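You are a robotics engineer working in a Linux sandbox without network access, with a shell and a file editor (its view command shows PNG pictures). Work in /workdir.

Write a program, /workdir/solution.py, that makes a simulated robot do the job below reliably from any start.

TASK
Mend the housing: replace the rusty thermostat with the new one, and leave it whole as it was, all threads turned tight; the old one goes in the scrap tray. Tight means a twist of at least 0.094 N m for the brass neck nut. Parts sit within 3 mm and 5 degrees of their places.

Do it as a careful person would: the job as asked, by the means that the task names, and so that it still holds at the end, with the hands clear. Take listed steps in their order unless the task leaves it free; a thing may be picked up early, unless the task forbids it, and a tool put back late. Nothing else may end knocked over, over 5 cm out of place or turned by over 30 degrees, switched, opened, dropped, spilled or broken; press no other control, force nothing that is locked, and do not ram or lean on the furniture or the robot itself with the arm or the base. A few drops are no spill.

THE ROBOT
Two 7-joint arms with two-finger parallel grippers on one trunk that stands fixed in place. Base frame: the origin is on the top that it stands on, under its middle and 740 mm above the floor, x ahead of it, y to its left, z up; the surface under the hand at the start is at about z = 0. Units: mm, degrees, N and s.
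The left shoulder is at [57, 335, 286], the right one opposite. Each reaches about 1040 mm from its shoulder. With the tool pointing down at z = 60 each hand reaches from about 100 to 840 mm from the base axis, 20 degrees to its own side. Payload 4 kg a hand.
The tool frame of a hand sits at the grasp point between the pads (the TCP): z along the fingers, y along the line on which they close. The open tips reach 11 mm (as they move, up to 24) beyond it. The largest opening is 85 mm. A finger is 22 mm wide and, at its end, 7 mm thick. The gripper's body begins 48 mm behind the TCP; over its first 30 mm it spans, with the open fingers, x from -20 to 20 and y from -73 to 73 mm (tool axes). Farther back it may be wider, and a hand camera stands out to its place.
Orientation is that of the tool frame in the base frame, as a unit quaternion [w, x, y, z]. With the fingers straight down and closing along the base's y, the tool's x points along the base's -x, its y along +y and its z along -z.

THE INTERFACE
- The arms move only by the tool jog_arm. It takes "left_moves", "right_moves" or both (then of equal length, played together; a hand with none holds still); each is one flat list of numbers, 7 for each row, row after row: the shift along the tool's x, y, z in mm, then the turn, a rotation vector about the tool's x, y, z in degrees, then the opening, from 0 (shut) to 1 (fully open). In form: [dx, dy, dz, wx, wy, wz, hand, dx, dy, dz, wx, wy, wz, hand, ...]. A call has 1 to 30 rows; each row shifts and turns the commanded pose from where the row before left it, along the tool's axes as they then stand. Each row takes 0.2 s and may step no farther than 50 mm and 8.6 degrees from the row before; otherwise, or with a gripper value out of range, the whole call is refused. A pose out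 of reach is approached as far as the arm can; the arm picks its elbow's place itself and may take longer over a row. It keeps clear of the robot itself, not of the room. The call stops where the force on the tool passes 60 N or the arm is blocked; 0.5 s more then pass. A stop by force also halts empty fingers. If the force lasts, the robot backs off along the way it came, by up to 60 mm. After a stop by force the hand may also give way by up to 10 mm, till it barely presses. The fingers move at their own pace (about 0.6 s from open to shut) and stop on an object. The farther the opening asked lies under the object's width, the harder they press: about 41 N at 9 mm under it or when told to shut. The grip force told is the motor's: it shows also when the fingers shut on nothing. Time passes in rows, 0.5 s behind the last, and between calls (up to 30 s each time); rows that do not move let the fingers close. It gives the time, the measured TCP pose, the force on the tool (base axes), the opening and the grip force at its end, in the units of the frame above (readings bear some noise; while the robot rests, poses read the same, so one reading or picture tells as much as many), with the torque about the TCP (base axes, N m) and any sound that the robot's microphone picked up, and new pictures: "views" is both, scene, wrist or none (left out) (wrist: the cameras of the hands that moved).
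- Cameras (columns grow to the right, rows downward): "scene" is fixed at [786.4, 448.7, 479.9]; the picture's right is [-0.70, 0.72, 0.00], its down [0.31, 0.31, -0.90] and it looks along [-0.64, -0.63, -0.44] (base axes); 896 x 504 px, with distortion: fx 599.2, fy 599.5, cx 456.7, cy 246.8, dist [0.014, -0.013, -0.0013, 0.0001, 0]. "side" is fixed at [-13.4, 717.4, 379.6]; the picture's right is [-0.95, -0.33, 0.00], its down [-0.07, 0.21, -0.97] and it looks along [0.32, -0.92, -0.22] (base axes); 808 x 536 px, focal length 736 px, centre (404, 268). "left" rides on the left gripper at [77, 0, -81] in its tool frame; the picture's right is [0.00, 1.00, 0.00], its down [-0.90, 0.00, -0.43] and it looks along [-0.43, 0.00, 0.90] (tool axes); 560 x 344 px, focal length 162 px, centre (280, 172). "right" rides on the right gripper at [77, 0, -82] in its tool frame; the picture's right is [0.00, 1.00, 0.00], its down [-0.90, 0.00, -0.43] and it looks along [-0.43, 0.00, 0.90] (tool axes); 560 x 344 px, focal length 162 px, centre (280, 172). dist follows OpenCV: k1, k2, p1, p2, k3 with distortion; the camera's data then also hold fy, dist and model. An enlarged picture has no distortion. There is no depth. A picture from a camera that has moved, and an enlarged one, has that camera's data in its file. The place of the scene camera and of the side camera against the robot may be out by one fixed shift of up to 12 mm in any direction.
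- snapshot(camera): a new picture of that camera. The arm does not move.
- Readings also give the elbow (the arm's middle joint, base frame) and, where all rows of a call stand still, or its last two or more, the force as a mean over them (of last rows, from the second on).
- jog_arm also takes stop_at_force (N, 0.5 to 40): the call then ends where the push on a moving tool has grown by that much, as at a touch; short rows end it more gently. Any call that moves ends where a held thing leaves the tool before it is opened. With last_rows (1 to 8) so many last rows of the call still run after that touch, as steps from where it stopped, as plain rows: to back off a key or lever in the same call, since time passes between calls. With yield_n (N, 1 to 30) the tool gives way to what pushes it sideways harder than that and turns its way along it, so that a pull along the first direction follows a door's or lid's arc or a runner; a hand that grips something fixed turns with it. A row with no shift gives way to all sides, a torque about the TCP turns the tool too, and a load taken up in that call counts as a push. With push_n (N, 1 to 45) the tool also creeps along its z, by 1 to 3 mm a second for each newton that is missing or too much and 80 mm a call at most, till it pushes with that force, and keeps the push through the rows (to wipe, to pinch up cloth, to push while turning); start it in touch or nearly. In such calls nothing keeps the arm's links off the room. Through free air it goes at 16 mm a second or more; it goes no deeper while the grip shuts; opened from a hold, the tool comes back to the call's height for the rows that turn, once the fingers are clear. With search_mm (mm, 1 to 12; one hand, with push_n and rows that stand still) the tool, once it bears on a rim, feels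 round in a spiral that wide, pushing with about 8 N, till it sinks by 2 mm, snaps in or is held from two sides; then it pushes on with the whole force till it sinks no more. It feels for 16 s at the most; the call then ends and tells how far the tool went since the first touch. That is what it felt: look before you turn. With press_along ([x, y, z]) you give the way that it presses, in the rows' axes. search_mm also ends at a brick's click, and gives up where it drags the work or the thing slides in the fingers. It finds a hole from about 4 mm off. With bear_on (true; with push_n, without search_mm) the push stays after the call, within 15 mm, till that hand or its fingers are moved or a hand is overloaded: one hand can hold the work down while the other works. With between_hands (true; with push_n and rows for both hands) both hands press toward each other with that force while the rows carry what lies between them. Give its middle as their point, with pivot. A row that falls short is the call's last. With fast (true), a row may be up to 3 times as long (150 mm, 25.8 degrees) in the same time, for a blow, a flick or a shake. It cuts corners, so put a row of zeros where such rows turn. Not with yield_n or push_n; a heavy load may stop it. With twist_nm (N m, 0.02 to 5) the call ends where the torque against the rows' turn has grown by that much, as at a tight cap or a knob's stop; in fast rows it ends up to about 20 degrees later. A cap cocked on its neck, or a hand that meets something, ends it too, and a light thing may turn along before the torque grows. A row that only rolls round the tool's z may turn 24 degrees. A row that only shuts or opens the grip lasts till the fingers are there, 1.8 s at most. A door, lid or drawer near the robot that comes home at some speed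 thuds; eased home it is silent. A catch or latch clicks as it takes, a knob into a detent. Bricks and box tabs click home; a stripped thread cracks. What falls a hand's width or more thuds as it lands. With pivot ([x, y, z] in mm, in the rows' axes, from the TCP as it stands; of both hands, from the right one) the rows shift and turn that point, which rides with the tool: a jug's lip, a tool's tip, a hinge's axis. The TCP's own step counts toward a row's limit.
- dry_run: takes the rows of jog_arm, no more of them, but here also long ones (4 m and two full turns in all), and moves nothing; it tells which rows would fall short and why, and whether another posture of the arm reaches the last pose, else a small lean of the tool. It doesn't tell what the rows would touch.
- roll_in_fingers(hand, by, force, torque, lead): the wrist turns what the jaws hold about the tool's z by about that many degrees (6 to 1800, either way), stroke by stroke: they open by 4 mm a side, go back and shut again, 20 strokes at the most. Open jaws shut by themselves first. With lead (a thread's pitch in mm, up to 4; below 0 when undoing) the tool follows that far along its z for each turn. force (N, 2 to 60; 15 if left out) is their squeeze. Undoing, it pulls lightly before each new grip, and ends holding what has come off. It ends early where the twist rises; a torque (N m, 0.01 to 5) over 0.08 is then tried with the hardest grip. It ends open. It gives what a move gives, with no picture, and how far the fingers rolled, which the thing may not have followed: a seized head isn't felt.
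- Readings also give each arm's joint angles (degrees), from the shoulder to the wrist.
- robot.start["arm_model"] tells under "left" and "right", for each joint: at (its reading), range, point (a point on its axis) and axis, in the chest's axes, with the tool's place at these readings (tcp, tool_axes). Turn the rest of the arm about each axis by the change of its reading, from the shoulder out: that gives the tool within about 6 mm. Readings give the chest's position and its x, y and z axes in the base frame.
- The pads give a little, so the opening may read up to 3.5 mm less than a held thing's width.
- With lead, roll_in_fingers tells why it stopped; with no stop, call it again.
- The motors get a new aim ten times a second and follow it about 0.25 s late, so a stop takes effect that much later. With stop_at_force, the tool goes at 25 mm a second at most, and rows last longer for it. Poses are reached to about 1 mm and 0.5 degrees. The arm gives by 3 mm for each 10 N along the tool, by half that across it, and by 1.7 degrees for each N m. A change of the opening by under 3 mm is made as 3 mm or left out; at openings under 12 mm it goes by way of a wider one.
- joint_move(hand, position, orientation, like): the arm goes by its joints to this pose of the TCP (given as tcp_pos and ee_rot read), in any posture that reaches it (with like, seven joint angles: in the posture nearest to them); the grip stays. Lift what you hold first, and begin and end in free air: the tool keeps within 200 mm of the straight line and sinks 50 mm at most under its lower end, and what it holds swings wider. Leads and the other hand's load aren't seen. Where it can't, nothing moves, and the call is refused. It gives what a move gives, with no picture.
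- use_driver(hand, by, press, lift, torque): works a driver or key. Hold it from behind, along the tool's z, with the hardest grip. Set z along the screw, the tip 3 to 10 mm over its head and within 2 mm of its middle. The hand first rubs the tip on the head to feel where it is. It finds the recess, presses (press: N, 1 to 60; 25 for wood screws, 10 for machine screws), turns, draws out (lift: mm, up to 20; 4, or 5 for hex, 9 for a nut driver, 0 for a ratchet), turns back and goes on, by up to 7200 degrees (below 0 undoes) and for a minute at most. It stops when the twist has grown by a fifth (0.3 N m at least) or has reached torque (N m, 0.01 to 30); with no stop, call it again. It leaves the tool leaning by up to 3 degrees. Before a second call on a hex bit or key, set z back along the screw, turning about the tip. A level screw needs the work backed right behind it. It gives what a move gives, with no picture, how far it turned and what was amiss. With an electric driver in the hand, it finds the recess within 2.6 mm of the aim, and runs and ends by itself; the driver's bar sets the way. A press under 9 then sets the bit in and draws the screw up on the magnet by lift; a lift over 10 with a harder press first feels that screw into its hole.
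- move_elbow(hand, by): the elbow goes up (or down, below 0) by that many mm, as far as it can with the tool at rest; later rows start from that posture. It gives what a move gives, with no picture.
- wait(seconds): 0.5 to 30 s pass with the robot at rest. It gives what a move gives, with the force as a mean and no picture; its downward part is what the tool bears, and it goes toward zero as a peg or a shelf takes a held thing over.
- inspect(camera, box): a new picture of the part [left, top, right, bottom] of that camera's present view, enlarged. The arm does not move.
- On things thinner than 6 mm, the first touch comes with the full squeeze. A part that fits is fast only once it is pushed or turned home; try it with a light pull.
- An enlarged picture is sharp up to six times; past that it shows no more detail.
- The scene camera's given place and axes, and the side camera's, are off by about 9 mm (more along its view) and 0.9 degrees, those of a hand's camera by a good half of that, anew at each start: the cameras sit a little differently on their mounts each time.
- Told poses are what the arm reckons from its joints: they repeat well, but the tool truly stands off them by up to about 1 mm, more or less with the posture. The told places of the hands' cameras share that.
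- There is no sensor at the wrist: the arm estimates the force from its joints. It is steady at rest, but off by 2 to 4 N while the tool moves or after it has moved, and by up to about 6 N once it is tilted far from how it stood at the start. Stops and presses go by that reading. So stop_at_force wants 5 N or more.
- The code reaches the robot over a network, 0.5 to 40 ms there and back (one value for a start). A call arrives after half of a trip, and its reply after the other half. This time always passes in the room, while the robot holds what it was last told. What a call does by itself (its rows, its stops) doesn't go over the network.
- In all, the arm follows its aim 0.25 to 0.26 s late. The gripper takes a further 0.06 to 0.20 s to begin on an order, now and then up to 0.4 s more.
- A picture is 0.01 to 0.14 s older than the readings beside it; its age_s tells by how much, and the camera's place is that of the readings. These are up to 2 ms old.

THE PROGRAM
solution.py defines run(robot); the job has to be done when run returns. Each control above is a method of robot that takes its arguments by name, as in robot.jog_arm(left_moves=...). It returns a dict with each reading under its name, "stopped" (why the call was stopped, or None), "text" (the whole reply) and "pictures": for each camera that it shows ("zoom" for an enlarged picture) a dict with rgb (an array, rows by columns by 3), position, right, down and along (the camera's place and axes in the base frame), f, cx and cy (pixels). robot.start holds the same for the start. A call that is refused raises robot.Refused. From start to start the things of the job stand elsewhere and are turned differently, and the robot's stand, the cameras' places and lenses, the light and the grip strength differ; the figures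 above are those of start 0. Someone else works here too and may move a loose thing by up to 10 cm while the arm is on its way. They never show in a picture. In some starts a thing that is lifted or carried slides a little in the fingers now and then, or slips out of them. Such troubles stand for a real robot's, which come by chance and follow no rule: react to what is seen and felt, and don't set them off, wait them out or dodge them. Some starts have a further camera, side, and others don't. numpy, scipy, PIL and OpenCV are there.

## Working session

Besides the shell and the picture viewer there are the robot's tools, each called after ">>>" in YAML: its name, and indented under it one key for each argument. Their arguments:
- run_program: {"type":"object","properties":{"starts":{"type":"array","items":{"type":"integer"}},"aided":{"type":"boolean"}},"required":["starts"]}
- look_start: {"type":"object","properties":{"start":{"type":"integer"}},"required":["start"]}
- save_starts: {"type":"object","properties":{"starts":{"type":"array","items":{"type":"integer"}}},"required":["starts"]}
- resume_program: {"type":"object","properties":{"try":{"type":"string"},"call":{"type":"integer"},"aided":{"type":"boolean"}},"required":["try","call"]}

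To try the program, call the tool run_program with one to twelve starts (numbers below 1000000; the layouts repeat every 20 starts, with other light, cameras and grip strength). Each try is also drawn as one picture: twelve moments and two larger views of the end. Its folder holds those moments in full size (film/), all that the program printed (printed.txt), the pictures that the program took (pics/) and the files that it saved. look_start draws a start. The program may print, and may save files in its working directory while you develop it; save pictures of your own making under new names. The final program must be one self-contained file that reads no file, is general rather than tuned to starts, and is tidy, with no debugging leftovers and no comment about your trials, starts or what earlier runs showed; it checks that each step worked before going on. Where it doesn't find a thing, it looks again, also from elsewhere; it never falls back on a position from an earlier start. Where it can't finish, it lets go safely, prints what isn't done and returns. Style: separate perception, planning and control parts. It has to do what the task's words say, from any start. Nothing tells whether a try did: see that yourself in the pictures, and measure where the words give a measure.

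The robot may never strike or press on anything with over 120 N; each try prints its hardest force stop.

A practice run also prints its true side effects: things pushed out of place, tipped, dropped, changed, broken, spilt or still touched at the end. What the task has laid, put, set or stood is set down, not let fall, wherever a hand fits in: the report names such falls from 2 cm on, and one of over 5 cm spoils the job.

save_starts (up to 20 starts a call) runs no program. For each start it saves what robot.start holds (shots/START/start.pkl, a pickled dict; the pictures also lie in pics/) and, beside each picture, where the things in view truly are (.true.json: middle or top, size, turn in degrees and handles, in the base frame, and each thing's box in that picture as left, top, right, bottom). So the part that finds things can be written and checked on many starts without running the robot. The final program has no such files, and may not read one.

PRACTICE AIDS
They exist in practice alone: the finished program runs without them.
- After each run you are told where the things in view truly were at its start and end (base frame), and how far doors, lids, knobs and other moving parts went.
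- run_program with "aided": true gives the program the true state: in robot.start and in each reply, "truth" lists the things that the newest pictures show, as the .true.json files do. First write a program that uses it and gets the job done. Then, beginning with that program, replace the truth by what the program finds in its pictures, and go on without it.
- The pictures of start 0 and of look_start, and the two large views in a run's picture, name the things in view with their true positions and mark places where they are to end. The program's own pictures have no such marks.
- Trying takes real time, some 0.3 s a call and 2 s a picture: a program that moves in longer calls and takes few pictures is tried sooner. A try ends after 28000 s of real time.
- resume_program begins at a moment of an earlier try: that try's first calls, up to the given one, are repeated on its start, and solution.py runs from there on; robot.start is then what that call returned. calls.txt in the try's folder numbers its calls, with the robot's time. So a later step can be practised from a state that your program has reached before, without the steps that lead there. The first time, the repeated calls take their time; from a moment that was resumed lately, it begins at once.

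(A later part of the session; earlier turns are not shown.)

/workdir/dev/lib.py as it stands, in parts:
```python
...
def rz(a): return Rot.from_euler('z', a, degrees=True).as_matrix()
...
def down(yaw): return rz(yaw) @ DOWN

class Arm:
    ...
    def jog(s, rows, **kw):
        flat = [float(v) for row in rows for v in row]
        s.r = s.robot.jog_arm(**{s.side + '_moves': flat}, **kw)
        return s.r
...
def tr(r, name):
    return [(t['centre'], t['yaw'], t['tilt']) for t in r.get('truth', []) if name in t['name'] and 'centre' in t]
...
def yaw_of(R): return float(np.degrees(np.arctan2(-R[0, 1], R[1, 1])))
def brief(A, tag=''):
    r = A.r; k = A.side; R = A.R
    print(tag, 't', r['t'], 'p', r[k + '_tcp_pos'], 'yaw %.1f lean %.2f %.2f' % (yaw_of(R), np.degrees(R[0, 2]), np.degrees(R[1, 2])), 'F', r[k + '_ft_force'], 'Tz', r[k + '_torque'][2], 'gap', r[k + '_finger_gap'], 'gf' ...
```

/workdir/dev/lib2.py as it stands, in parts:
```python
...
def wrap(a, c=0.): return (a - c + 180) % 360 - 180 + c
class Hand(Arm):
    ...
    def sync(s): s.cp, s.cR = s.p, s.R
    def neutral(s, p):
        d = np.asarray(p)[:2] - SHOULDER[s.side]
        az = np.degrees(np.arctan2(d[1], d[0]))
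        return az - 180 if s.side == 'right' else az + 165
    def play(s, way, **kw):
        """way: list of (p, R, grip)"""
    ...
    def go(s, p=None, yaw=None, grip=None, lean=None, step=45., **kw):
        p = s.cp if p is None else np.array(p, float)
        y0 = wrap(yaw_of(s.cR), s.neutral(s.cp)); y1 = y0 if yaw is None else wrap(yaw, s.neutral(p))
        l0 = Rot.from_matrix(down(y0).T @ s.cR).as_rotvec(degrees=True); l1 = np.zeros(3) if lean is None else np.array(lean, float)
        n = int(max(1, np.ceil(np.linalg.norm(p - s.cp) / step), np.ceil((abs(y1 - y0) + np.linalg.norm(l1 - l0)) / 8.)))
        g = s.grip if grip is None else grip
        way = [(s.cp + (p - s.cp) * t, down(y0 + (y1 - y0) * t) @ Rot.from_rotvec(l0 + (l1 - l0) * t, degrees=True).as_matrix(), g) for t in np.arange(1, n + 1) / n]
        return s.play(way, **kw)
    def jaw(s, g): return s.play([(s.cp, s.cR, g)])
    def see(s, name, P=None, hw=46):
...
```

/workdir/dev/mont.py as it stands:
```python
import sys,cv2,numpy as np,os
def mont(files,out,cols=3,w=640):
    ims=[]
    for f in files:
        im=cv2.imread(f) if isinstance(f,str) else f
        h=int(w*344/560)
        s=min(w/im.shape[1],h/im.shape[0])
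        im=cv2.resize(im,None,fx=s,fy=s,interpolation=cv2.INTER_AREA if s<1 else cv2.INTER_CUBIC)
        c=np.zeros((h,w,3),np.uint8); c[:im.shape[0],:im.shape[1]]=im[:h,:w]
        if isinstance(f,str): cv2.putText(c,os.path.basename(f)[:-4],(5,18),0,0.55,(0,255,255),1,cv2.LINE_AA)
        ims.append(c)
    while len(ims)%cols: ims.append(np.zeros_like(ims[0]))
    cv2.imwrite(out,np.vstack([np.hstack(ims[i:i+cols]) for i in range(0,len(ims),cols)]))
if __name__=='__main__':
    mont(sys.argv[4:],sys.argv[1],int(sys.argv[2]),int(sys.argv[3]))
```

>>> resume_program:
  try: "013_start0"
  call: 118
  aided: true

```text
start 0: the program ran to its end; ended at 368 s after 64 calls; force stops 0; side effects: none; picture: runs/014_start0/film.png
truly, at the start (base frame, mm): new thermostat middle [397.0, 87.0, 35.0], turned -8.0 degrees; outlet neck middle [218.0, 20.0, 107.0], turned -90.0 degrees; brass neck nut middle [217.0, 75.0, 81.0], turned -90.0 degrees; brass neck nut middle [217.0, -35.0, 81.0], turned -90.0 degrees; scrap tray top [340.0, -185.0, 16.0], turned -90.0 degrees; thermostat leaflet middle [550.0, 20.0, 133.0], turned -90.0 degrees; scrap tray middle [340.0, -185.0, 26.0], turned -90.0 degrees; water housing middle [217.0, 20.0, 49.0], turned -90.0 degrees; thermostat job board middle [290.0, 20.0, 20.0], turned -90.0 degrees
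truly, at the end (base frame, mm): new thermostat middle [217.0, 20.0, 59.0], turned -90.0 degrees; outlet neck middle [219.0, 19.0, 107.0], turned -90.0 degrees; brass neck nut middle [242.0, -117.0, 19.0], turned -30.0 degrees; brass neck nut middle [182.0, -115.0, 19.0], turned 30.0 degrees; rusty thermostat middle [339.0, -176.0, 39.0], turned -90.0 degrees; scrap tray top [340.0, -185.0, 16.0], turned -90.0 degrees; water housing middle [217.0, 20.0, 49.0], turned -90.0 degrees; thermostat job board middle [290.0, 20.0, 20.0], turned -90.0 degrees; scrap tray middle [340.0, -185.0, 26.0], turned -90.0 degrees; thermostat leaflet middle [550.0, 20.0, 133.0], turned -90.0 degrees
touch t 316.2 p [217.1, 20.0, 91.7] yaw -0.0 lean 0.34 -0.23 F [-0.1, 0.2, 4.4] Tz -0.02 gap 30.1 gf 0.2 j1 29.1 j7 76.9 stopped in row 6 (left hand): the force on the tool changed by as much as was asked; the commanded pose now lies on the row's line, as far along as the tool got 
shut t 318.1 p [217.2, 19.7, 94.8] yaw -0.0 lean -0.11 0.23 F [-0.4, 2.2, 0.7] Tz -0.2 gap 12.2 gf 41.2 j1 28.6 j7 77.8  
[([217.0, 19.0, 60.0], -90.0, 0)]
pull t 319.5 p [218.1, 19.3, 105.4] yaw -0.0 lean 0.00 0.23 F [-1.0, 1.0, -2.2] Tz -0.12 gap 12.2 gf 41.0 j1 27.4 j7 79.3  
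[([218.0, 19.0, 70.0], -90.0, 0)]
lift t 320.9 p [217.8, 19.4, 135.2] yaw -0.0 lean 0.00 0.11 F [1.4, -0.9, -1.6] Tz 0.02 gap 12.2 gf 40.9 j1 24.2 j7 83.0  
[([218.0, 19.0, 100.0], -90.0, 0)]
tray touch t 326.6 p [340.1, -175.6, 74.4] yaw -0.0 lean -0.23 0.11 F [0.1, 1.6, 1.6] Tz 0.18 gap 12.2 gf 40.7 j1 40.2 j7 92.6 stopped in row 8 (left hand): the force on the tool changed by as much as was asked; the commanded pose now lies on the row's line, as far along as the tool got 
[([339.0, -176.0, 39.0], -90.0, 0)]
new shut t 341.7 p [397.2, 86.6, 71.0] yaw 81.7 lean -0.16 0.01 F [1.1, 1.4, 1.0] Tz -0.02 gap 12.2 gf 41.4 j1 19.6 j7 42.1  
[([398.0, 87.0, 35.0], -8.0, 2)]
[([398.0, 87.0, 135.0], -8.0, 2)]
above t 346.4 p [216.9, 20.5, 127.7] yaw -0.1 lean -0.11 -0.11 F [0.2, 1.5, 1.3] Tz -0.02 gap 12.2 gf 40.6 j1 26.8 j7 85.1  
[([218.0, 20.0, 92.0], -90.0, 2)]
near t 348.0 p [217.3, 20.2, 103.1] yaw 0.0 lean -0.23 -0.11 F [1.2, -0.4, 0.6] Tz 0.08 gap 12.2 gf 40.7 j1 29.4 j7 82.0  
seat t 349.3 p [217.5, 20.3, 99.2] yaw 0.0 lean -0.23 -0.11 F [0.6, 0.9, 3.1] Tz 0.13 gap 12.2 gf 40.9 j1 29.8 j7 81.5 stopped in row 4 (left hand): the force on the tool changed by as much as was asked; the commanded pose now lies on the row's line, as far along as the tool got 
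[([219.0, 20.0, 63.0], -90.0, 1)]
[([217.0, 20.0, 59.0], -90.0, 0)]
neck shut t 359.3 p [204.9, -205.6, 53.4] yaw 0.1 lean 0.23 0.34 F [-0.1, 1.0, 1.3] Tz -0.02 gap 48.3 gf 40.9 j1 54.3 j7 77.4  
[([219.0, 19.0, 133.0], -90.0, 0)]
neck touch t 365.8 p [216.4, 20.2, 105.9] yaw 0.0 lean 0.34 0.11 F [-0.4, 1.4, 0.1] Tz 0.14 gap 48.3 gf 40.5 j1 29.6 j7 81.2 stopped in row 11 (left hand): the force on the tool changed by as much as was asked; the commanded pose now lies on the row's line, as far along as the tool got 
[([219.0, 19.0, 107.0], -90.0, 0)]
[([219.0, 19.0, 107.0], -90.0, 0)]
```

```bash
cd /workdir; cd runs/014_start0; tail -2 calls.txt; python3 ../../dev/mont.py ../../dev/m.png 3 640 o_over.png o_shut.png o_lift.png o_tray_wide.png o_tray.png o_laid.png empty.png empty2.png scene_empty.png;  python3 ../../dev/mont.py ../../dev/m2.png 3 640 t_over.png t_shut.png t_lift.png t_above.png t_seat.png t_in.png n_above.png n_on.png n_left.png
```

```text
181 367.7 s jog_arm
182 367.8 s inspect
```

View /workdir/dev/m.png

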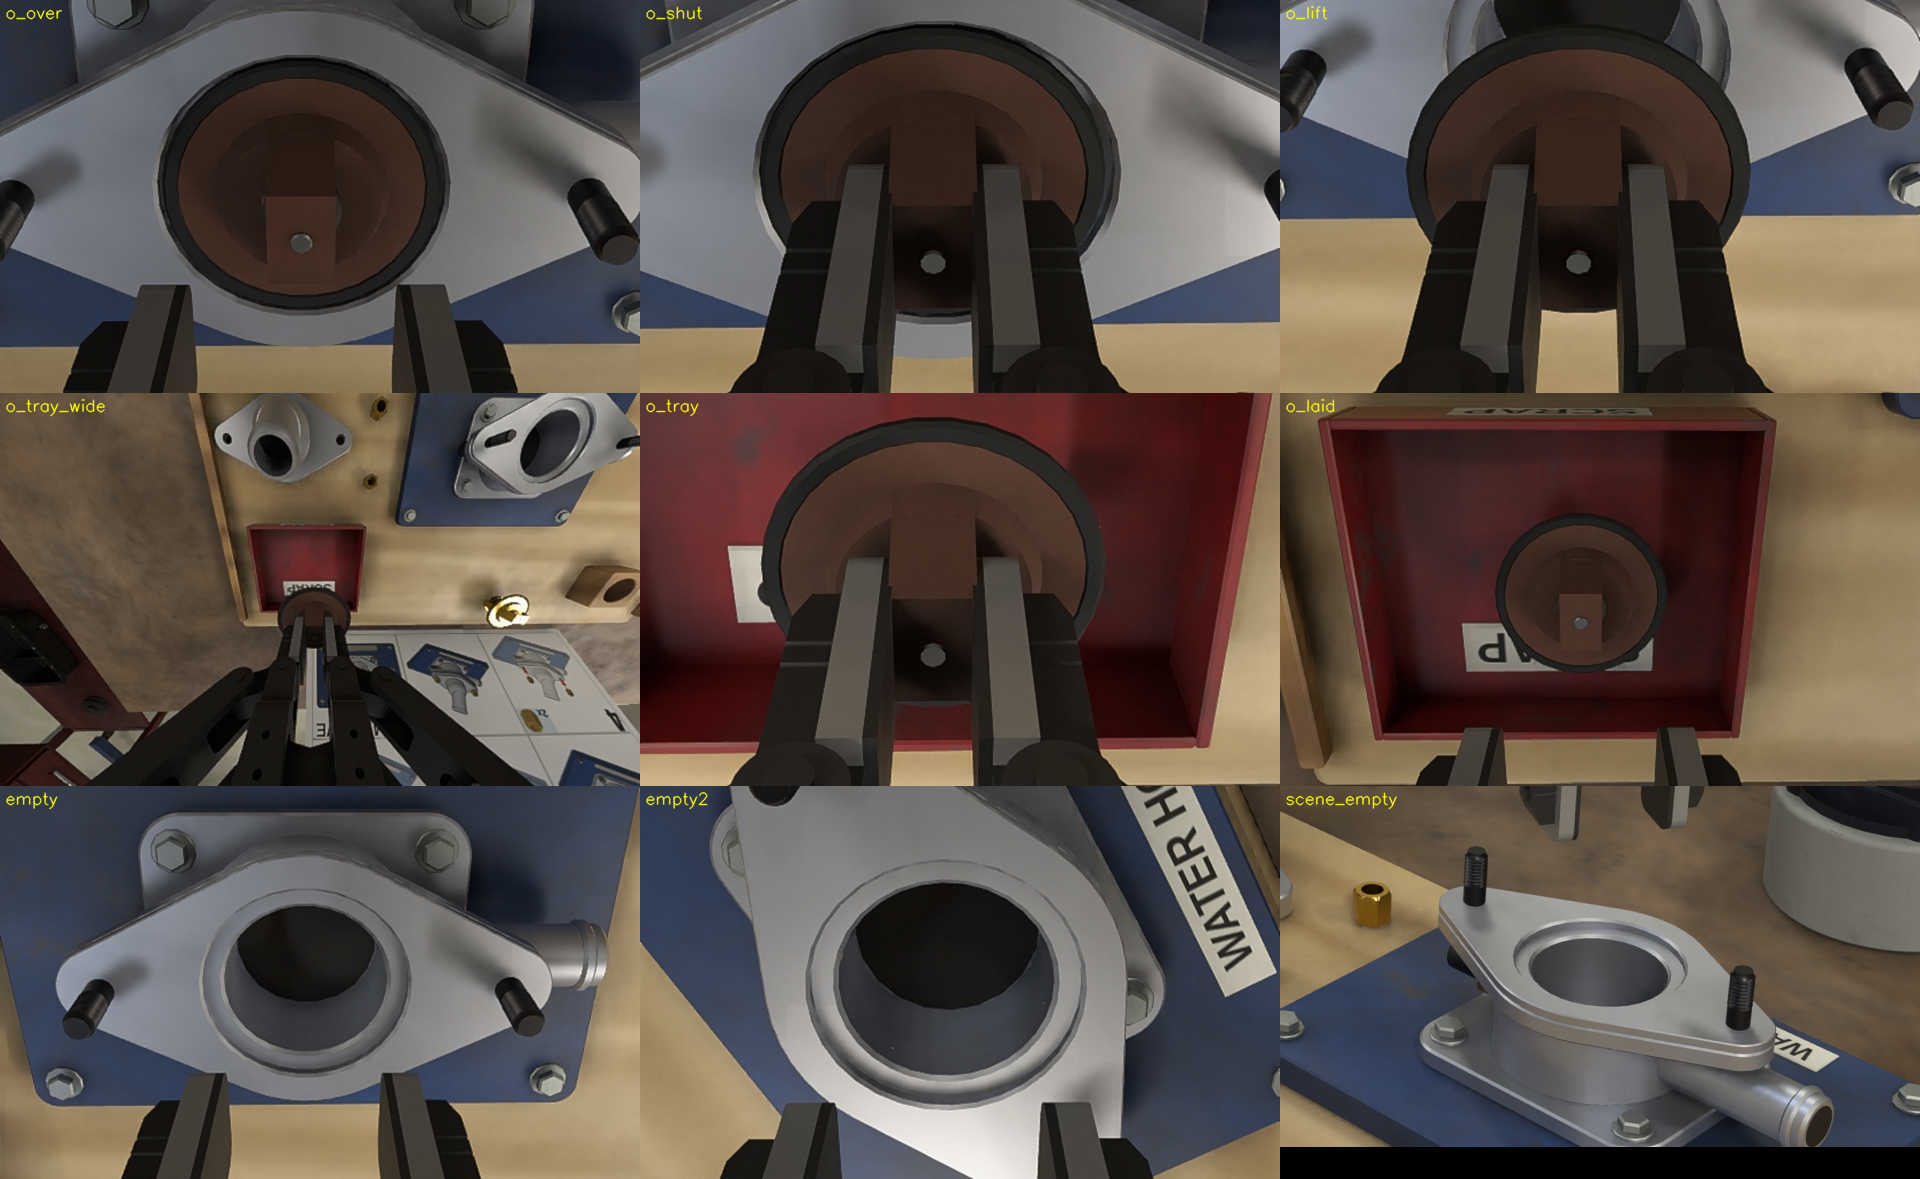

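View /workdir/dev/m2.png

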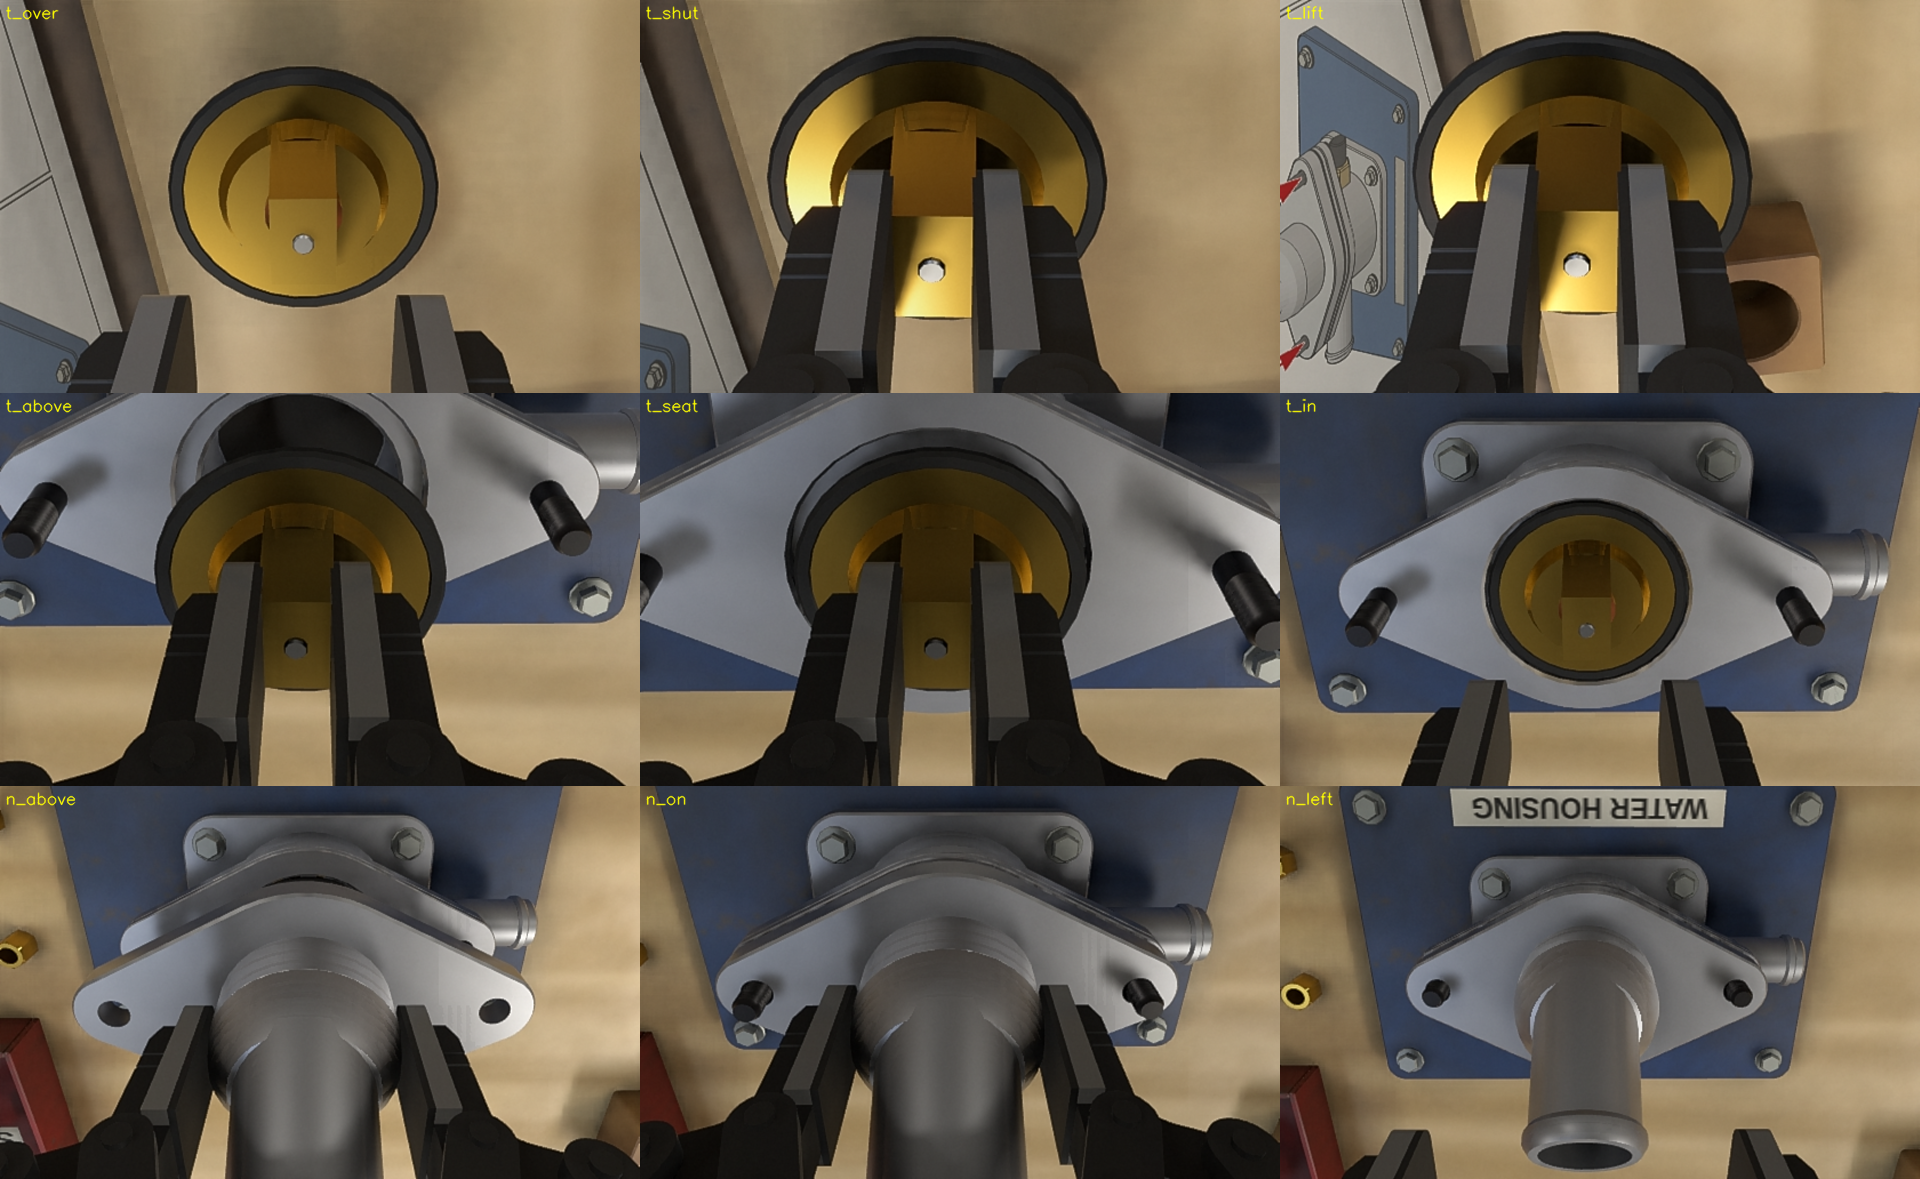

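```bash
cd /workdir
cat > dev/e14.py <<'EOF'
def rolls(p, y0, y1, dz, g):
    n = int(np.ceil(abs(y1 - y0) / 21))
    return [(p + [0, 0, dz * t], down(y0 + (y1 - y0) * t), g) for t in np.arange(1, n + 1) / n]
def run(robot):
    L = Hand(robot, 'left')
    r = robot.snapshot(camera='left')
    (c, hy, _), = tr(r, 'water housing'); H = rz(hy); O = np.array([c[0], c[1], 0.])
    W = lambda x, y, z: O + H @ [x, y, z]
    c, ny, _ = tr(r, 'brass neck nut')[0]; S = np.array([c[0], c[1], 0.])
    N = W(55, 0, 0); mid = hy + 68 - 90; mid = min([wrap(mid + a, L.neutral(N)) for a in (0, 180)], key=lambda a: abs(a - L.neutral(N)))
    y = hy + 180 + wrap((ny - 90 - hy - 180) * 6) / 6
    L.go(S + [0, 0, 190], yaw=y, grip=0.3); L.go(S + [0, 0, 70]); L.see('b_over', S + [0, 0, 20])
    L.go(S + [0, 0, 38.5], step=10, stop_at_force=8); L.see('b_down', S + [0, 0, 20]); L.jaw(0); brief(L, 'shut'); L.see('b_shut', S + [0, 0, 20])
    L.go(S + [0, 0, 60]); L.see('b_lift', L.p - [0, 0, 18]); L.go(S + [0, 0, 135]); L.go(W(110, 0, 135), yaw=mid - 30); L.go(N + [0, 0, 122]); L.see('b_above', L.p - [0, 0, 22]); print(tr(L.last, 'brass neck nut'))
    L.see('b_above_wide', W(20, 0, 70), 130)
    for off in ((0, 0), (1, 0), (2, 0), (3, 0), (-1, 0), (-2, 0), (-3, 0), (0, 1), (0, 2), (0, 3), (0, -1), (0, -2), (0, -3)):
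        Q = N + [*off, 0]
        L.go(Q + [0, 0, 116]); L.go(Q + [0, 0, 104], step=2, stop_at_force=6); r = robot.snapshot(camera='left') if off[0] + off[1] in (0, 2, -2) else {}
        print(off, np.round(L.p - N, 1), L.F, np.round(L.cp - N, 1), tr(r, 'brass neck nut')[-2:])
        if off == (0, 0): L.see('b_touch', L.p - [0, 0, 22])
        L.go(L.cp * [1, 1, 0] + [0, 0, 116])
    L.see('b_after', L.p - [0, 0, 22])
EOF
cat dev/lib.py dev/lib2.py dev/e14.py > solution.py
```

```text
(no output)
```

>>> resume_program:
  try: "014_start0"
  call: 182
  aided: true

```text
start 0: the program ran to its end; ended at 420 s after 61 calls; force stops 0; side effects: wt nut1 is still touched; picture: runs/015_start0/film.png
truly, at the start (base frame, mm): new thermostat middle [397.0, 87.0, 35.0], turned -8.0 degrees; outlet neck middle [218.0, 20.0, 107.0], turned -90.0 degrees; brass neck nut middle [217.0, 75.0, 81.0], turned -90.0 degrees; brass neck nut middle [217.0, -35.0, 81.0], turned -90.0 degrees; scrap tray top [340.0, -185.0, 16.0], turned -90.0 degrees; thermostat leaflet middle [550.0, 20.0, 133.0], turned -90.0 degrees; scrap tray middle [340.0, -185.0, 26.0], turned -90.0 degrees; water housing middle [217.0, 20.0, 49.0], turned -90.0 degrees; thermostat job board middle [290.0, 20.0, 20.0], turned -90.0 degrees
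truly, at the end (base frame, mm): new thermostat middle [217.0, 20.0, 59.0], turned -90.0 degrees; outlet neck middle [219.0, 19.0, 107.0], turned -90.0 degrees; brass neck nut middle [217.0, -39.0, 97.0], turned -53.0 degrees; brass neck nut middle [182.0, -115.0, 19.0], turned 30.0 degrees; rusty thermostat middle [339.0, -176.0, 39.0], turned -90.0 degrees; scrap tray top [340.0, -185.0, 16.0], turned -90.0 degrees; water housing middle [217.0, 20.0, 49.0], turned -90.0 degrees; thermostat job board middle [290.0, 20.0, 20.0], turned -90.0 degrees; scrap tray middle [340.0, -185.0, 26.0], turned -90.0 degrees; thermostat leaflet middle [550.0, 20.0, 133.0], turned -90.0 degrees
shut t 374.2 p [241.5, -117.2, 37.7] yaw 59.9 lean 0.13 0.47 F [0.8, 0.1, 1.2] Tz -0.24 gap 12.8 gf 40.2 j1 51.3 j7 27.7  
[([218.0, -35.0, 102.0], -52.0, 1), ([182.0, -115.0, 19.0], 30.0, 0)]
(0, 0) [ -0.2   0.4 108.3] [0.  2.  1.7] [ -0.2   0.4 108.3] [([217.0, -36.0, 89.0], -52.0, 0), ([182.0, -115.0, 19.0], 30.0, 0)]
(1, 0) [ 1.400e+00 -1.000e-01  1.106e+02] [-0.6  0.8  2.5] [ 1.400e+00 -1.000e-01  1.106e+02] []
(2, 0) [  1.7  -1.  110.8] [1.  1.1 2.2] [  1.7  -1.  110.8] [([219.0, -37.0, 92.0], -52.0, 0), ([182.0, -115.0, 19.0], 30.0, 0)]
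(3, 0) [  2.7   1.  110.8] [0.4 0.9 1.9] [  2.7   1.  110.8] []
(-1, 0) [ -0.7   0.  108.2] [0.4 0.9 1.5] [ -0.7   0.  108.2] []
(-2, 0) [ -1.3  -0.3 108. ] [0.3 0.4 2.3] [ -1.3  -0.3 108. ] [([217.0, -36.0, 89.0], -54.0, 0), ([182.0, -115.0, 19.0], 30.0, 0)]
(-3, 0) [ -3.2   0.  110.7] [1.2 2.  3.5] [ -3.2   0.  110.7] []
(0, 1) [1.000e-01 5.000e-01 1.083e+02] [0.9 0.6 1.2] [1.000e-01 5.000e-01 1.083e+02] []
(0, 2) [-1.000e-01  1.400e+00  1.086e+02] [ 1.8 -0.8  1. ] [-1.000e-01  1.400e+00  1.086e+02] [([217.0, -35.0, 89.0], -53.0, 0), ([182.0, -115.0, 19.0], 30.0, 0)]
(0, 3) [ -0.2   4.  110.9] [0.5 0.2 2.5] [ -0.2   4.  110.9] []
(0, -1) [-1.000e-01 -1.000e+00  1.109e+02] [1.3 0.1 1.7] [-1.000e-01 -1.000e+00  1.109e+02] []
(0, -2) [ 1.00e-01 -2.30e+00  1.11e+02] [-0.9  0.9  2.2] [ 1.00e-01 -2.30e+00  1.11e+02] [([217.0, -39.0, 92.0], -53.0, 0), ([182.0, -115.0, 19.0], 30.0, 0)]
(0, -3) [ -0.4  -2.7 110.8] [-0.7  2.1  2.2] [ -0.4  -2.7 110.8] []
```

```bash
cd /workdir; cd runs/015_start0; tail -1 calls.txt; python3 ../../dev/mont.py ../../dev/m.png 3 640 b_over.png b_down.png b_shut.png b_lift.png b_above.png b_above_wide.png b_touch.png b_after.png
```

```text
243 420.0 s inspect
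```

View /workdir/dev/m.png

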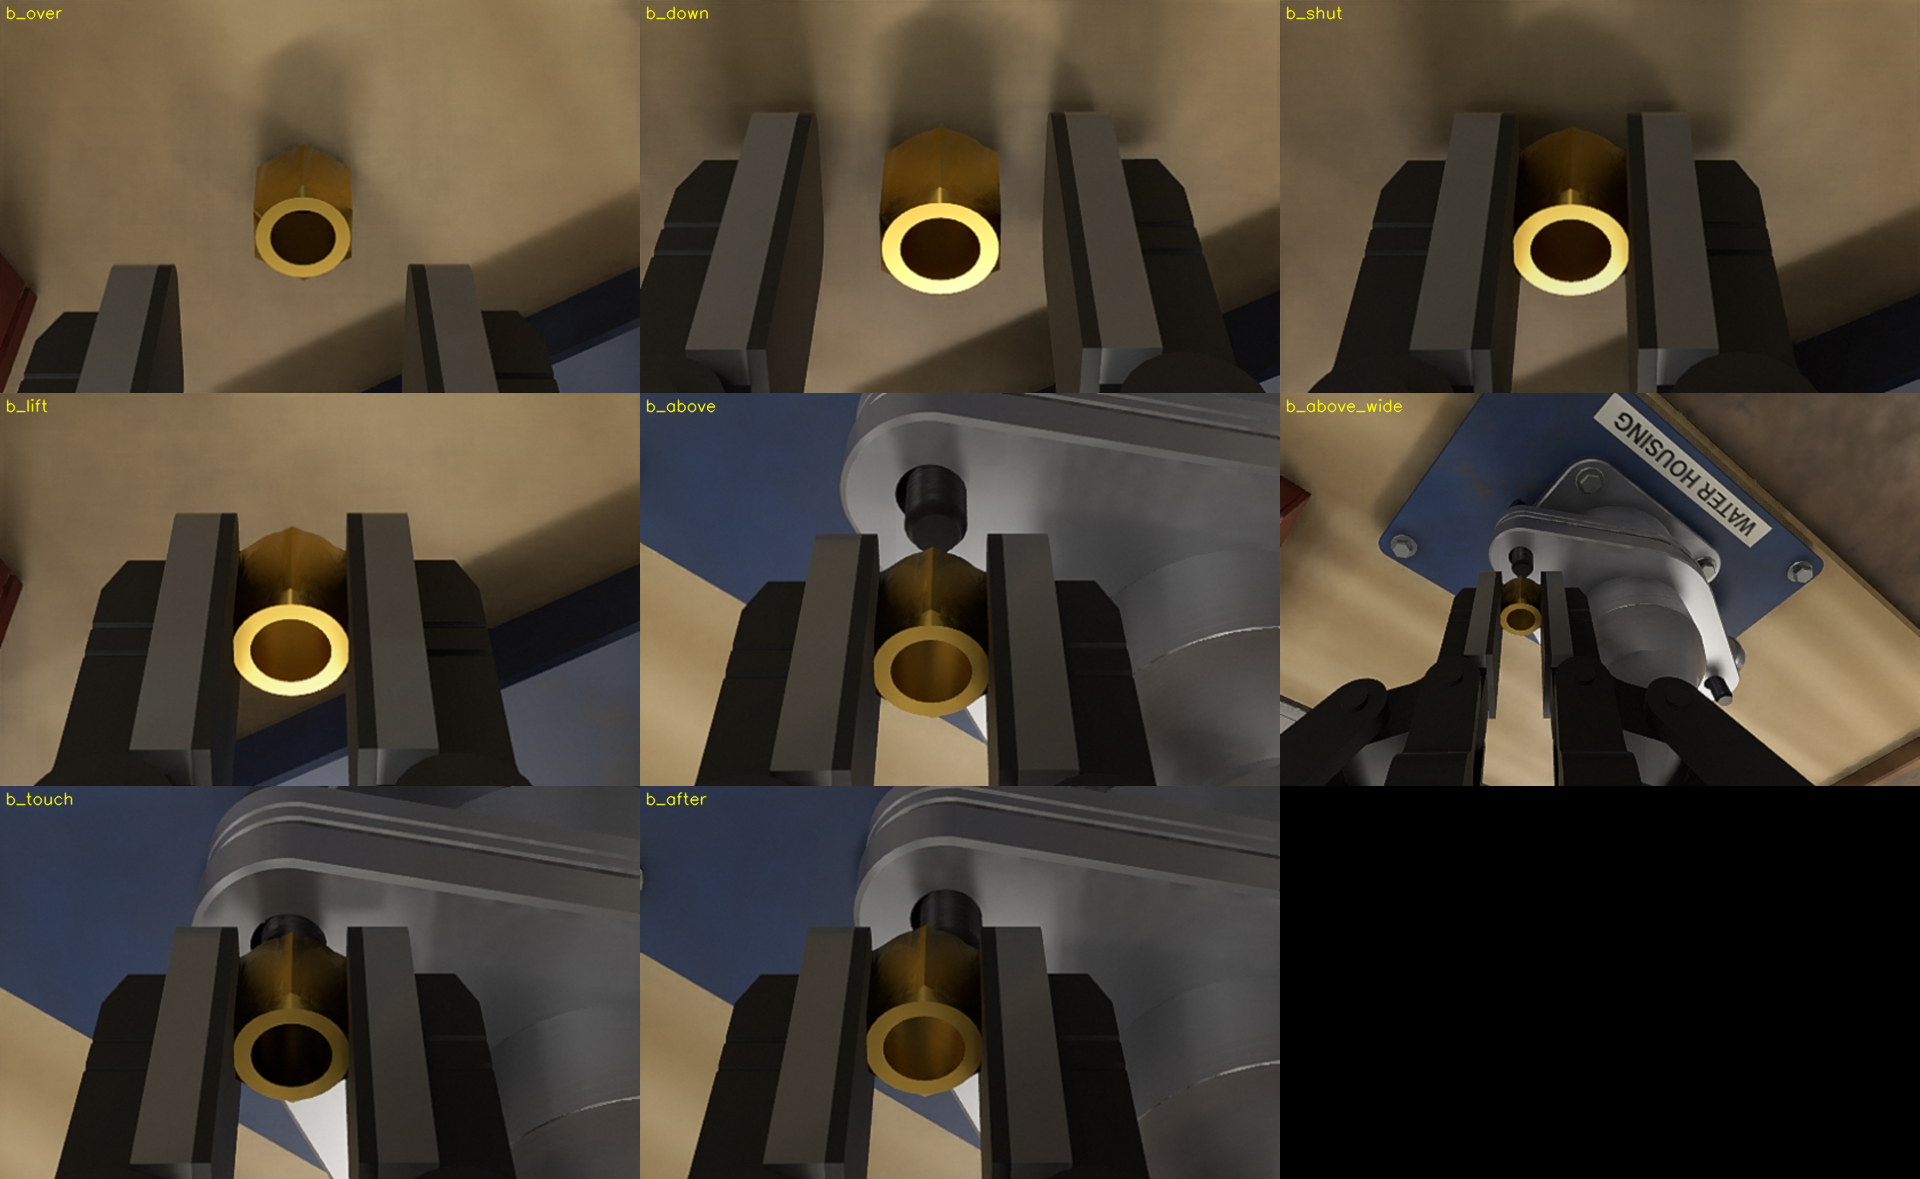

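```bash
cd /workdir
cat > dev/e15.py <<'EOF'
def rolls(p, y0, y1, dz, g):
    n = int(np.ceil(abs(y1 - y0) / 21))
    return [(p + [0, 0, dz * t], down(y0 + (y1 - y0) * t), g) for t in np.arange(1, n + 1) / n]
def run(robot):
    L = Hand(robot, 'left')
    r = robot.snapshot(camera='left')
    (c, hy, _), = tr(r, 'water housing'); H = rz(hy); O = np.array([c[0], c[1], 0.])
    W = lambda x, y, z: O + H @ [x, y, z]
    N = W(55, 0, 0); mid = hy + 68 - 90; mid = min([wrap(mid + a, L.neutral(N)) for a in (0, 180)], key=lambda a: abs(a - L.neutral(N)))
    nut = lambda: [t for t in tr(robot.snapshot(camera='left'), 'brass neck nut') if t[0][2] > 50]
    for off in ((2, -1.5), (-3.5, 1)):
        Q = N + [*off, 0]
        L.go(Q + [0, 0, 116]); L.go(Q + [0, 0, 104], step=2, stop_at_force=6); brief(L, 'touch')
        r = L.jog([[0, 0, 0, 0, 0, 0, 0]] * 3, push_n=8, search_mm=4); L.sync(); brief(L, 'search'); print(r['text'][:420]); print(nut())
        if off[0] > 0: L.go(L.cp * [1, 1, 0] + [0, 0, 116])
    p = L.cp - [0, 0, 1.0]; a, b, o = mid - 30, mid + 30, 0.25
    L.play(rolls(p, a, b, 0, 0)); brief(L, 'ccw'); L.play(rolls(p, b, a, -0.2, 0)); brief(L, 'cw'); print(nut())
    L.play([(p + [0, 0, 4], down(a), 0)]); brief(L, 'pull'); L.play([(p + [0, 0, 1], down(a), 0)]); p = p + [0, 0, 0.8]
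    for i in range(11):
        way = []
        for j in range(3):
            way += [(p, down(a), o)] + rolls(p, a, b, 0, o) + [(p, down(b), 0)] + rolls(p, b, a, -1.25 / 6, 0); p = p - [0, 0, 1.25 / 6]
        L.play(way)
        if i % 5 == 0 or L.r['stopped']: brief(L, 'strokes')
    print(nut())
EOF
cat dev/lib.py dev/lib2.py dev/e15.py > solution.py
```

```text
(no output)
```

>>> resume_program:
  try: "015_start0"
  call: 243
  aided: true

```text
start 0: the program ran to its end; ended at 543 s after 27 calls; force stops 0; side effects: wt nut1 is still touched; picture: runs/016_start0/film.png
truly, at the start (base frame, mm): new thermostat middle [397.0, 87.0, 35.0], turned -8.0 degrees; outlet neck middle [218.0, 20.0, 107.0], turned -90.0 degrees; brass neck nut middle [217.0, 75.0, 81.0], turned -90.0 degrees; brass neck nut middle [217.0, -35.0, 81.0], turned -90.0 degrees; scrap tray top [340.0, -185.0, 16.0], turned -90.0 degrees; thermostat leaflet middle [550.0, 20.0, 133.0], turned -90.0 degrees; scrap tray middle [340.0, -185.0, 26.0], turned -90.0 degrees; water housing middle [217.0, 20.0, 49.0], turned -90.0 degrees; thermostat job board middle [290.0, 20.0, 20.0], turned -90.0 degrees
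truly, at the end (base frame, mm): outlet neck middle [219.0, 19.0, 107.0], turned -90.0 degrees; brass neck nut middle [217.0, -35.0, 82.0], turned 69.0 degrees; brass neck nut middle [182.0, -115.0, 19.0], turned 30.0 degrees; rusty thermostat middle [339.0, -176.0, 39.0], turned -90.0 degrees; scrap tray top [340.0, -185.0, 16.0], turned -90.0 degrees; water housing middle [217.0, 20.0, 49.0], turned -90.0 degrees; thermostat job board middle [290.0, 20.0, 20.0], turned -90.0 degrees; scrap tray middle [340.0, -185.0, 26.0], turned -90.0 degrees; thermostat leaflet middle [550.0, 20.0, 133.0], turned -90.0 degrees
 -33.8, 108.1] yaw 38.1 lean -0.18 -0.18 F [0.4, 0.9, 2.1] Tz -0.09 gap 12.8 gf 41.1 j1 39.7 j7 48.1 stopped in row 3 (left hand): it sank and bears again, or is held from two sides; the commanded pose is now the measured one 
t: 430.1
left_tcp_pos: [217.5, -33.8, 108.1]
left_ee_rot: [-0.002, -0.326, 0.945, -0.001]
left_ft_force: [0.4, 0.9, 2.1]
left_mean force: [-0.84, 2.91, 10.02]
left_torque: [0.02, -0.07, -0.09]
left_finger_gap: 12.8
left_finger_force: 41.1
left_joint angles: [39.7, 33.4, -37.9, 111.6, 28.5, 44.4, 48.1]
left_elbow: [239.9, 189.0, 639.0]
right_tcp_pos: [249.6, -559.9, 400.1]
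right_ee_rot: [0.001, 0.382, 0.924, 0.002]
ri
[([217.0, -36.0, 89.0], -52.0, 0)]
touch t 433.3 p [213.7, -34.7, 110.3] yaw 38.1 lean -0.18 -0.18 F [0.0, 1.0, 1.8] Tz 0.05 gap 12.8 gf 41.0 j1 40.0 j7 47.9 stopped in row 5 (left hand): the force on the tool changed by as much as was asked; the commanded pose now lies on the row's line, as far along as the tool got 
search t 442.6 p [217.5, -34.0, 107.7] yaw 38.3 lean 0.36 0.37 F [-0.5, 0.4, 2.0] Tz 0.06 gap 12.8 gf 40.6 j1 40.6 j7 47.1 stopped in row 3 (left hand): it sank and bears again, or is held from two sides; the commanded pose is now the measured one 
t: 442.6
left_tcp_pos: [217.5, -34.0, 107.7]
left_ee_rot: [0.004, -0.328, 0.945, 0.002]
left_ft_force: [-0.5, 0.4, 2.0]
left_mean force: [-0.43, 1.38, 8.51]
left_torque: [0.04, -0.32, 0.06]
left_finger_gap: 12.8
left_finger_force: 40.6
left_joint angles: [40.6, 33.5, -37.4, 111.4, 28.9, 45.0, 47.1]
left_elbow: [238.0, 186.0, 639.0]
right_tcp_pos: [249.7, -559.9, 400.1]
right_ee_rot: [0.001, 0.382, 0.924, 0.002]
right
[([217.0, -36.0, 89.0], -52.0, 0)]
ccw t 443.9 p [216.8, -34.0, 107.0] yaw 98.2 lean 0.09 -0.08 F [-1.1, 1.6, 0.1] Tz -0.1 gap 13.1 gf 40.4 j1 70.2 j7 18.7  
cw t 445.1 p [216.4, -34.4, 107.0] yaw 37.8 lean 0.11 0.04 F [-2.5, 0.5, 0.8] Tz -0.13 gap 12.8 gf 41.2 j1 40.2 j7 47.4  
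[([217.0, -36.0, 89.0], -112.0, 0)]
pull t 445.9 p [216.5, -34.3, 107.1] yaw 37.6 lean 0.00 0.00 F [-1.2, -2.5, -7.6] Tz -0.12 gap 12.8 gf 40.5 j1 40.0 j7 47.8  
strokes t 454.9 p [216.3, -34.7, 107.8] yaw 37.9 lean 0.04 -0.11 F [-1.7, -0.5, 2.9] Tz -0.07 gap 12.8 gf 40.7 j1 40.2 j7 47.7  
strokes t 499.2 p [216.2, -34.7, 105.1] yaw 38.1 lean 0.04 -0.11 F [-1.9, -0.4, 4.7] Tz -0.11 gap 13.1 gf 40.8 j1 40.1 j7 46.8  
strokes t 542.5 p [216.1, -34.6, 102.2] yaw 38.0 lean -0.07 -0.15 F [-2.6, 1.2, 4.6] Tz 0.01 gap 13.1 gf 40.8 j1 40.0 j7 46.8  
[([217.0, -35.0, 82.0], 69.0, 0)]
```

```bash
cd /workdir; tail -1 runs/016_start0/calls.txt
cat > dev/e16.py <<'EOF'
def rolls(p, y0, y1, dz, g):
    n = int(np.ceil(abs(y1 - y0) / 21))
    return [(p + [0, 0, dz * t], down(y0 + (y1 - y0) * t), g) for t in np.arange(1, n + 1) / n]
def run(robot):
    L = Hand(robot, 'left'); L.r = robot.wait(seconds=0.5); L.sync()
    nut = lambda: [t for t in tr(robot.snapshot(camera='left'), 'brass neck nut') if t[0][2] > 50]
    a, b, o = 38, 98, 0.25; p = L.cp.copy()
    def line(tag):
        r = L.r; print(tag, 'cmd %.1f yaw %.2f' % (yaw_of(L.cR), yaw_of(L.R)), 'Tz', r['left_torque'][2], 'gap', L.gap, r['left_finger_force'], [(k, v) for k, v in r.items() if 'sound' in k or 'mean' in k], r['stopped'] or '')
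    for j in range(2):
        L.play([(p, down(a), o)] + rolls(p, a, b, 0, o) + [(p, down(b), 0)]); line('grip')
        for k in range(1, 7):
            L.play([(p, down(b - 10 * k), 0)]); line('turn')
        p = p - [0, 0, 0.2]; print(nut())
    L.play([(p, down(a), o)] + rolls(p, a, b, 0, o) + [(p, down(b), 0)]); line('grip'); print(nut())
    for k in range(1, 21):
        L.play([(p, down(b - 3 * k), 0)]); line('turn')
        if k % 2 == 0:
            L.r = robot.wait(seconds=0.5); line('   wait'); print(nut())
        if 'crack' in L.r['text']: break
    print(L.r['text'][-500:])
EOF
cat dev/lib.py dev/lib2.py dev/e16.py > solution.py
```

```text
270 542.5 s snapshot
```

>>> resume_program:
  try: "016_start0"
  call: 270
  aided: true

```text
start 0: the program ran to its end; ended at 587 s after 59 calls; force stops 0; side effects: wt nut1 is still touched; picture: runs/017_start0/film.png
truly, at the start (base frame, mm): new thermostat middle [397.0, 87.0, 35.0], turned -8.0 degrees; outlet neck middle [218.0, 20.0, 107.0], turned -90.0 degrees; brass neck nut middle [217.0, 75.0, 81.0], turned -90.0 degrees; brass neck nut middle [217.0, -35.0, 81.0], turned -90.0 degrees; scrap tray top [340.0, -185.0, 16.0], turned -90.0 degrees; thermostat leaflet middle [550.0, 20.0, 133.0], turned -90.0 degrees; scrap tray middle [340.0, -185.0, 26.0], turned -90.0 degrees; water housing middle [217.0, 20.0, 49.0], turned -90.0 degrees; thermostat job board middle [290.0, 20.0, 20.0], turned -90.0 degrees
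truly, at the end (base frame, mm): outlet neck middle [219.0, 19.0, 107.0], turned -90.0 degrees; brass neck nut middle [217.0, -35.0, 81.0], turned -92.0 degrees; brass neck nut middle [182.0, -115.0, 19.0], turned 30.0 degrees; rusty thermostat middle [339.0, -176.0, 39.0], turned -90.0 degrees; scrap tray top [340.0, -185.0, 16.0], turned -90.0 degrees; water housing middle [217.0, 20.0, 49.0], turned -90.0 degrees; thermostat job board middle [290.0, 20.0, 20.0], turned -90.0 degrees; scrap tray middle [340.0, -185.0, 26.0], turned -90.0 degrees; thermostat leaflet middle [550.0, 20.0, 133.0], turned -90.0 degrees
rce', [-0.33, 1.65, 1.89]), ('right_mean force', [0.01, 0.87, -0.02])] 
[([217.0, -35.0, 82.0], -70.0, 0)]
turn cmd 77.0 yaw 77.50 Tz -0.01 gap 12.8 41.1 [] 
turn cmd 74.0 yaw 74.63 Tz 0.08 gap 12.8 40.6 [] 
   wait cmd 74.0 yaw 74.47 Tz 0.07 gap 12.8 41.3 [('left_mean force', [-1.01, 0.71, 1.48]), ('right_mean force', [-0.03, 0.92, -0.03])] 
[([217.0, -35.0, 82.0], -75.0, 0)]
turn cmd 71.0 yaw 71.61 Tz 0.12 gap 13.1 41.1 [] 
turn cmd 68.0 yaw 68.65 Tz 0.33 gap 13.1 40.5 [] 
   wait cmd 68.0 yaw 68.49 Tz 0.11 gap 13.1 40.8 [('left_mean force', [1.04, -0.16, 3.14]), ('right_mean force', [-0.01, 0.89, -0.02])] 
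[([217.0, -35.0, 82.0], -80.0, 0)]
turn cmd 65.0 yaw 65.60 Tz 0.2 gap 13.1 40.4 [] 
turn cmd 62.0 yaw 62.93 Tz 0.25 gap 13.1 40.6 [] 
   wait cmd 62.0 yaw 62.67 Tz 0.13 gap 13.1 40.6 [('left_mean force', [-0.17, 0.57, 0.4]), ('right_mean force', [0.01, 0.85, -0.02])] 
[([217.0, -35.0, 81.0], -85.0, 0)]
turn cmd 59.0 yaw 59.84 Tz 0.31 gap 13.1 40.9 [] 
turn cmd 56.0 yaw 56.97 Tz 0.27 gap 13.4 40.5 [] 
   wait cmd 56.0 yaw 56.82 Tz 0.13 gap 13.4 40.7 [('left_mean force', [-0.53, 0.56, 3.06]), ('right_mean force', [0.0, 0.87, 0.02])] 
[([217.0, -35.0, 81.0], -89.0, 0)]
turn cmd 53.0 yaw 53.75 Tz 0.39 gap 13.4 41.0 [] 
turn cmd 50.0 yaw 50.82 Tz 0.5 gap 14.1 41.1 [] 
   wait cmd 50.0 yaw 50.57 Tz 0.4 gap 14.1 41.2 [('left_mean force', [-1.55, 1.95, 2.9]), ('right_mean force', [-0.01, 0.88, 0.07])] 
[([217.0, -35.0, 81.0], -91.0, 0)]
turn cmd 47.0 yaw 47.80 Tz 0.36 gap 14.1 40.6 [] 
turn cmd 44.0 yaw 44.77 Tz 0.45 gap 14.4 40.8 [] 
   wait cmd 44.0 yaw 44.67 Tz 0.36 gap 14.4 40.8 [('left_mean force', [-0.12, 2.47, 2.98]), ('right_mean force', [-0.02, 0.88, 0.04])] 
[([217.0, -35.0, 81.0], -91.0, 0)]
turn cmd 41.0 yaw 41.84 Tz 0.31 gap 14.4 40.5 [] 
turn cmd 38.0 yaw 38.54 Tz 0.35 gap 14.7 41.3 [] 
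   wait cmd 38.0 yaw 38.43 Tz 0.25 gap 14.7 40.7 [('left_mean force', [1.04, 1.22, 2.58]), ('right_mean force', [-0.04, 0.91, 0.02])] 
[([217.0, -35.0, 81.0], -92.0, 0)]
2.7, 40.7, 114.1, -30.3, 44.2, 105.1]
left_elbow: [46.1, 99.1, 637.2]
right_tcp_pos: [249.6, -559.9, 400.1]
right_ee_rot: [0.001, 0.382, 0.924, 0.002]
right_ft_force: [0.2, 0.8, -0.2]
right_mean force: [-0.04, 0.91, 0.02]
right_torque: [-0.03, 0.03, 0.0]
right_finger_gap: 85.1
right_finger_force: 0.0
right_joint angles: [-50.9, -2.2, 0.1, 91.6, -0.2, 90.7, -174.0]
right_elbow: [46.0, -320.9, 706.1]
chest position: [-0.2, 0.1, 285.7]
chest axes: [[1.0, 0.0, 0.0], [0.0, 1.0, 0.0], [0.0, 0.0, 1.0]]
```

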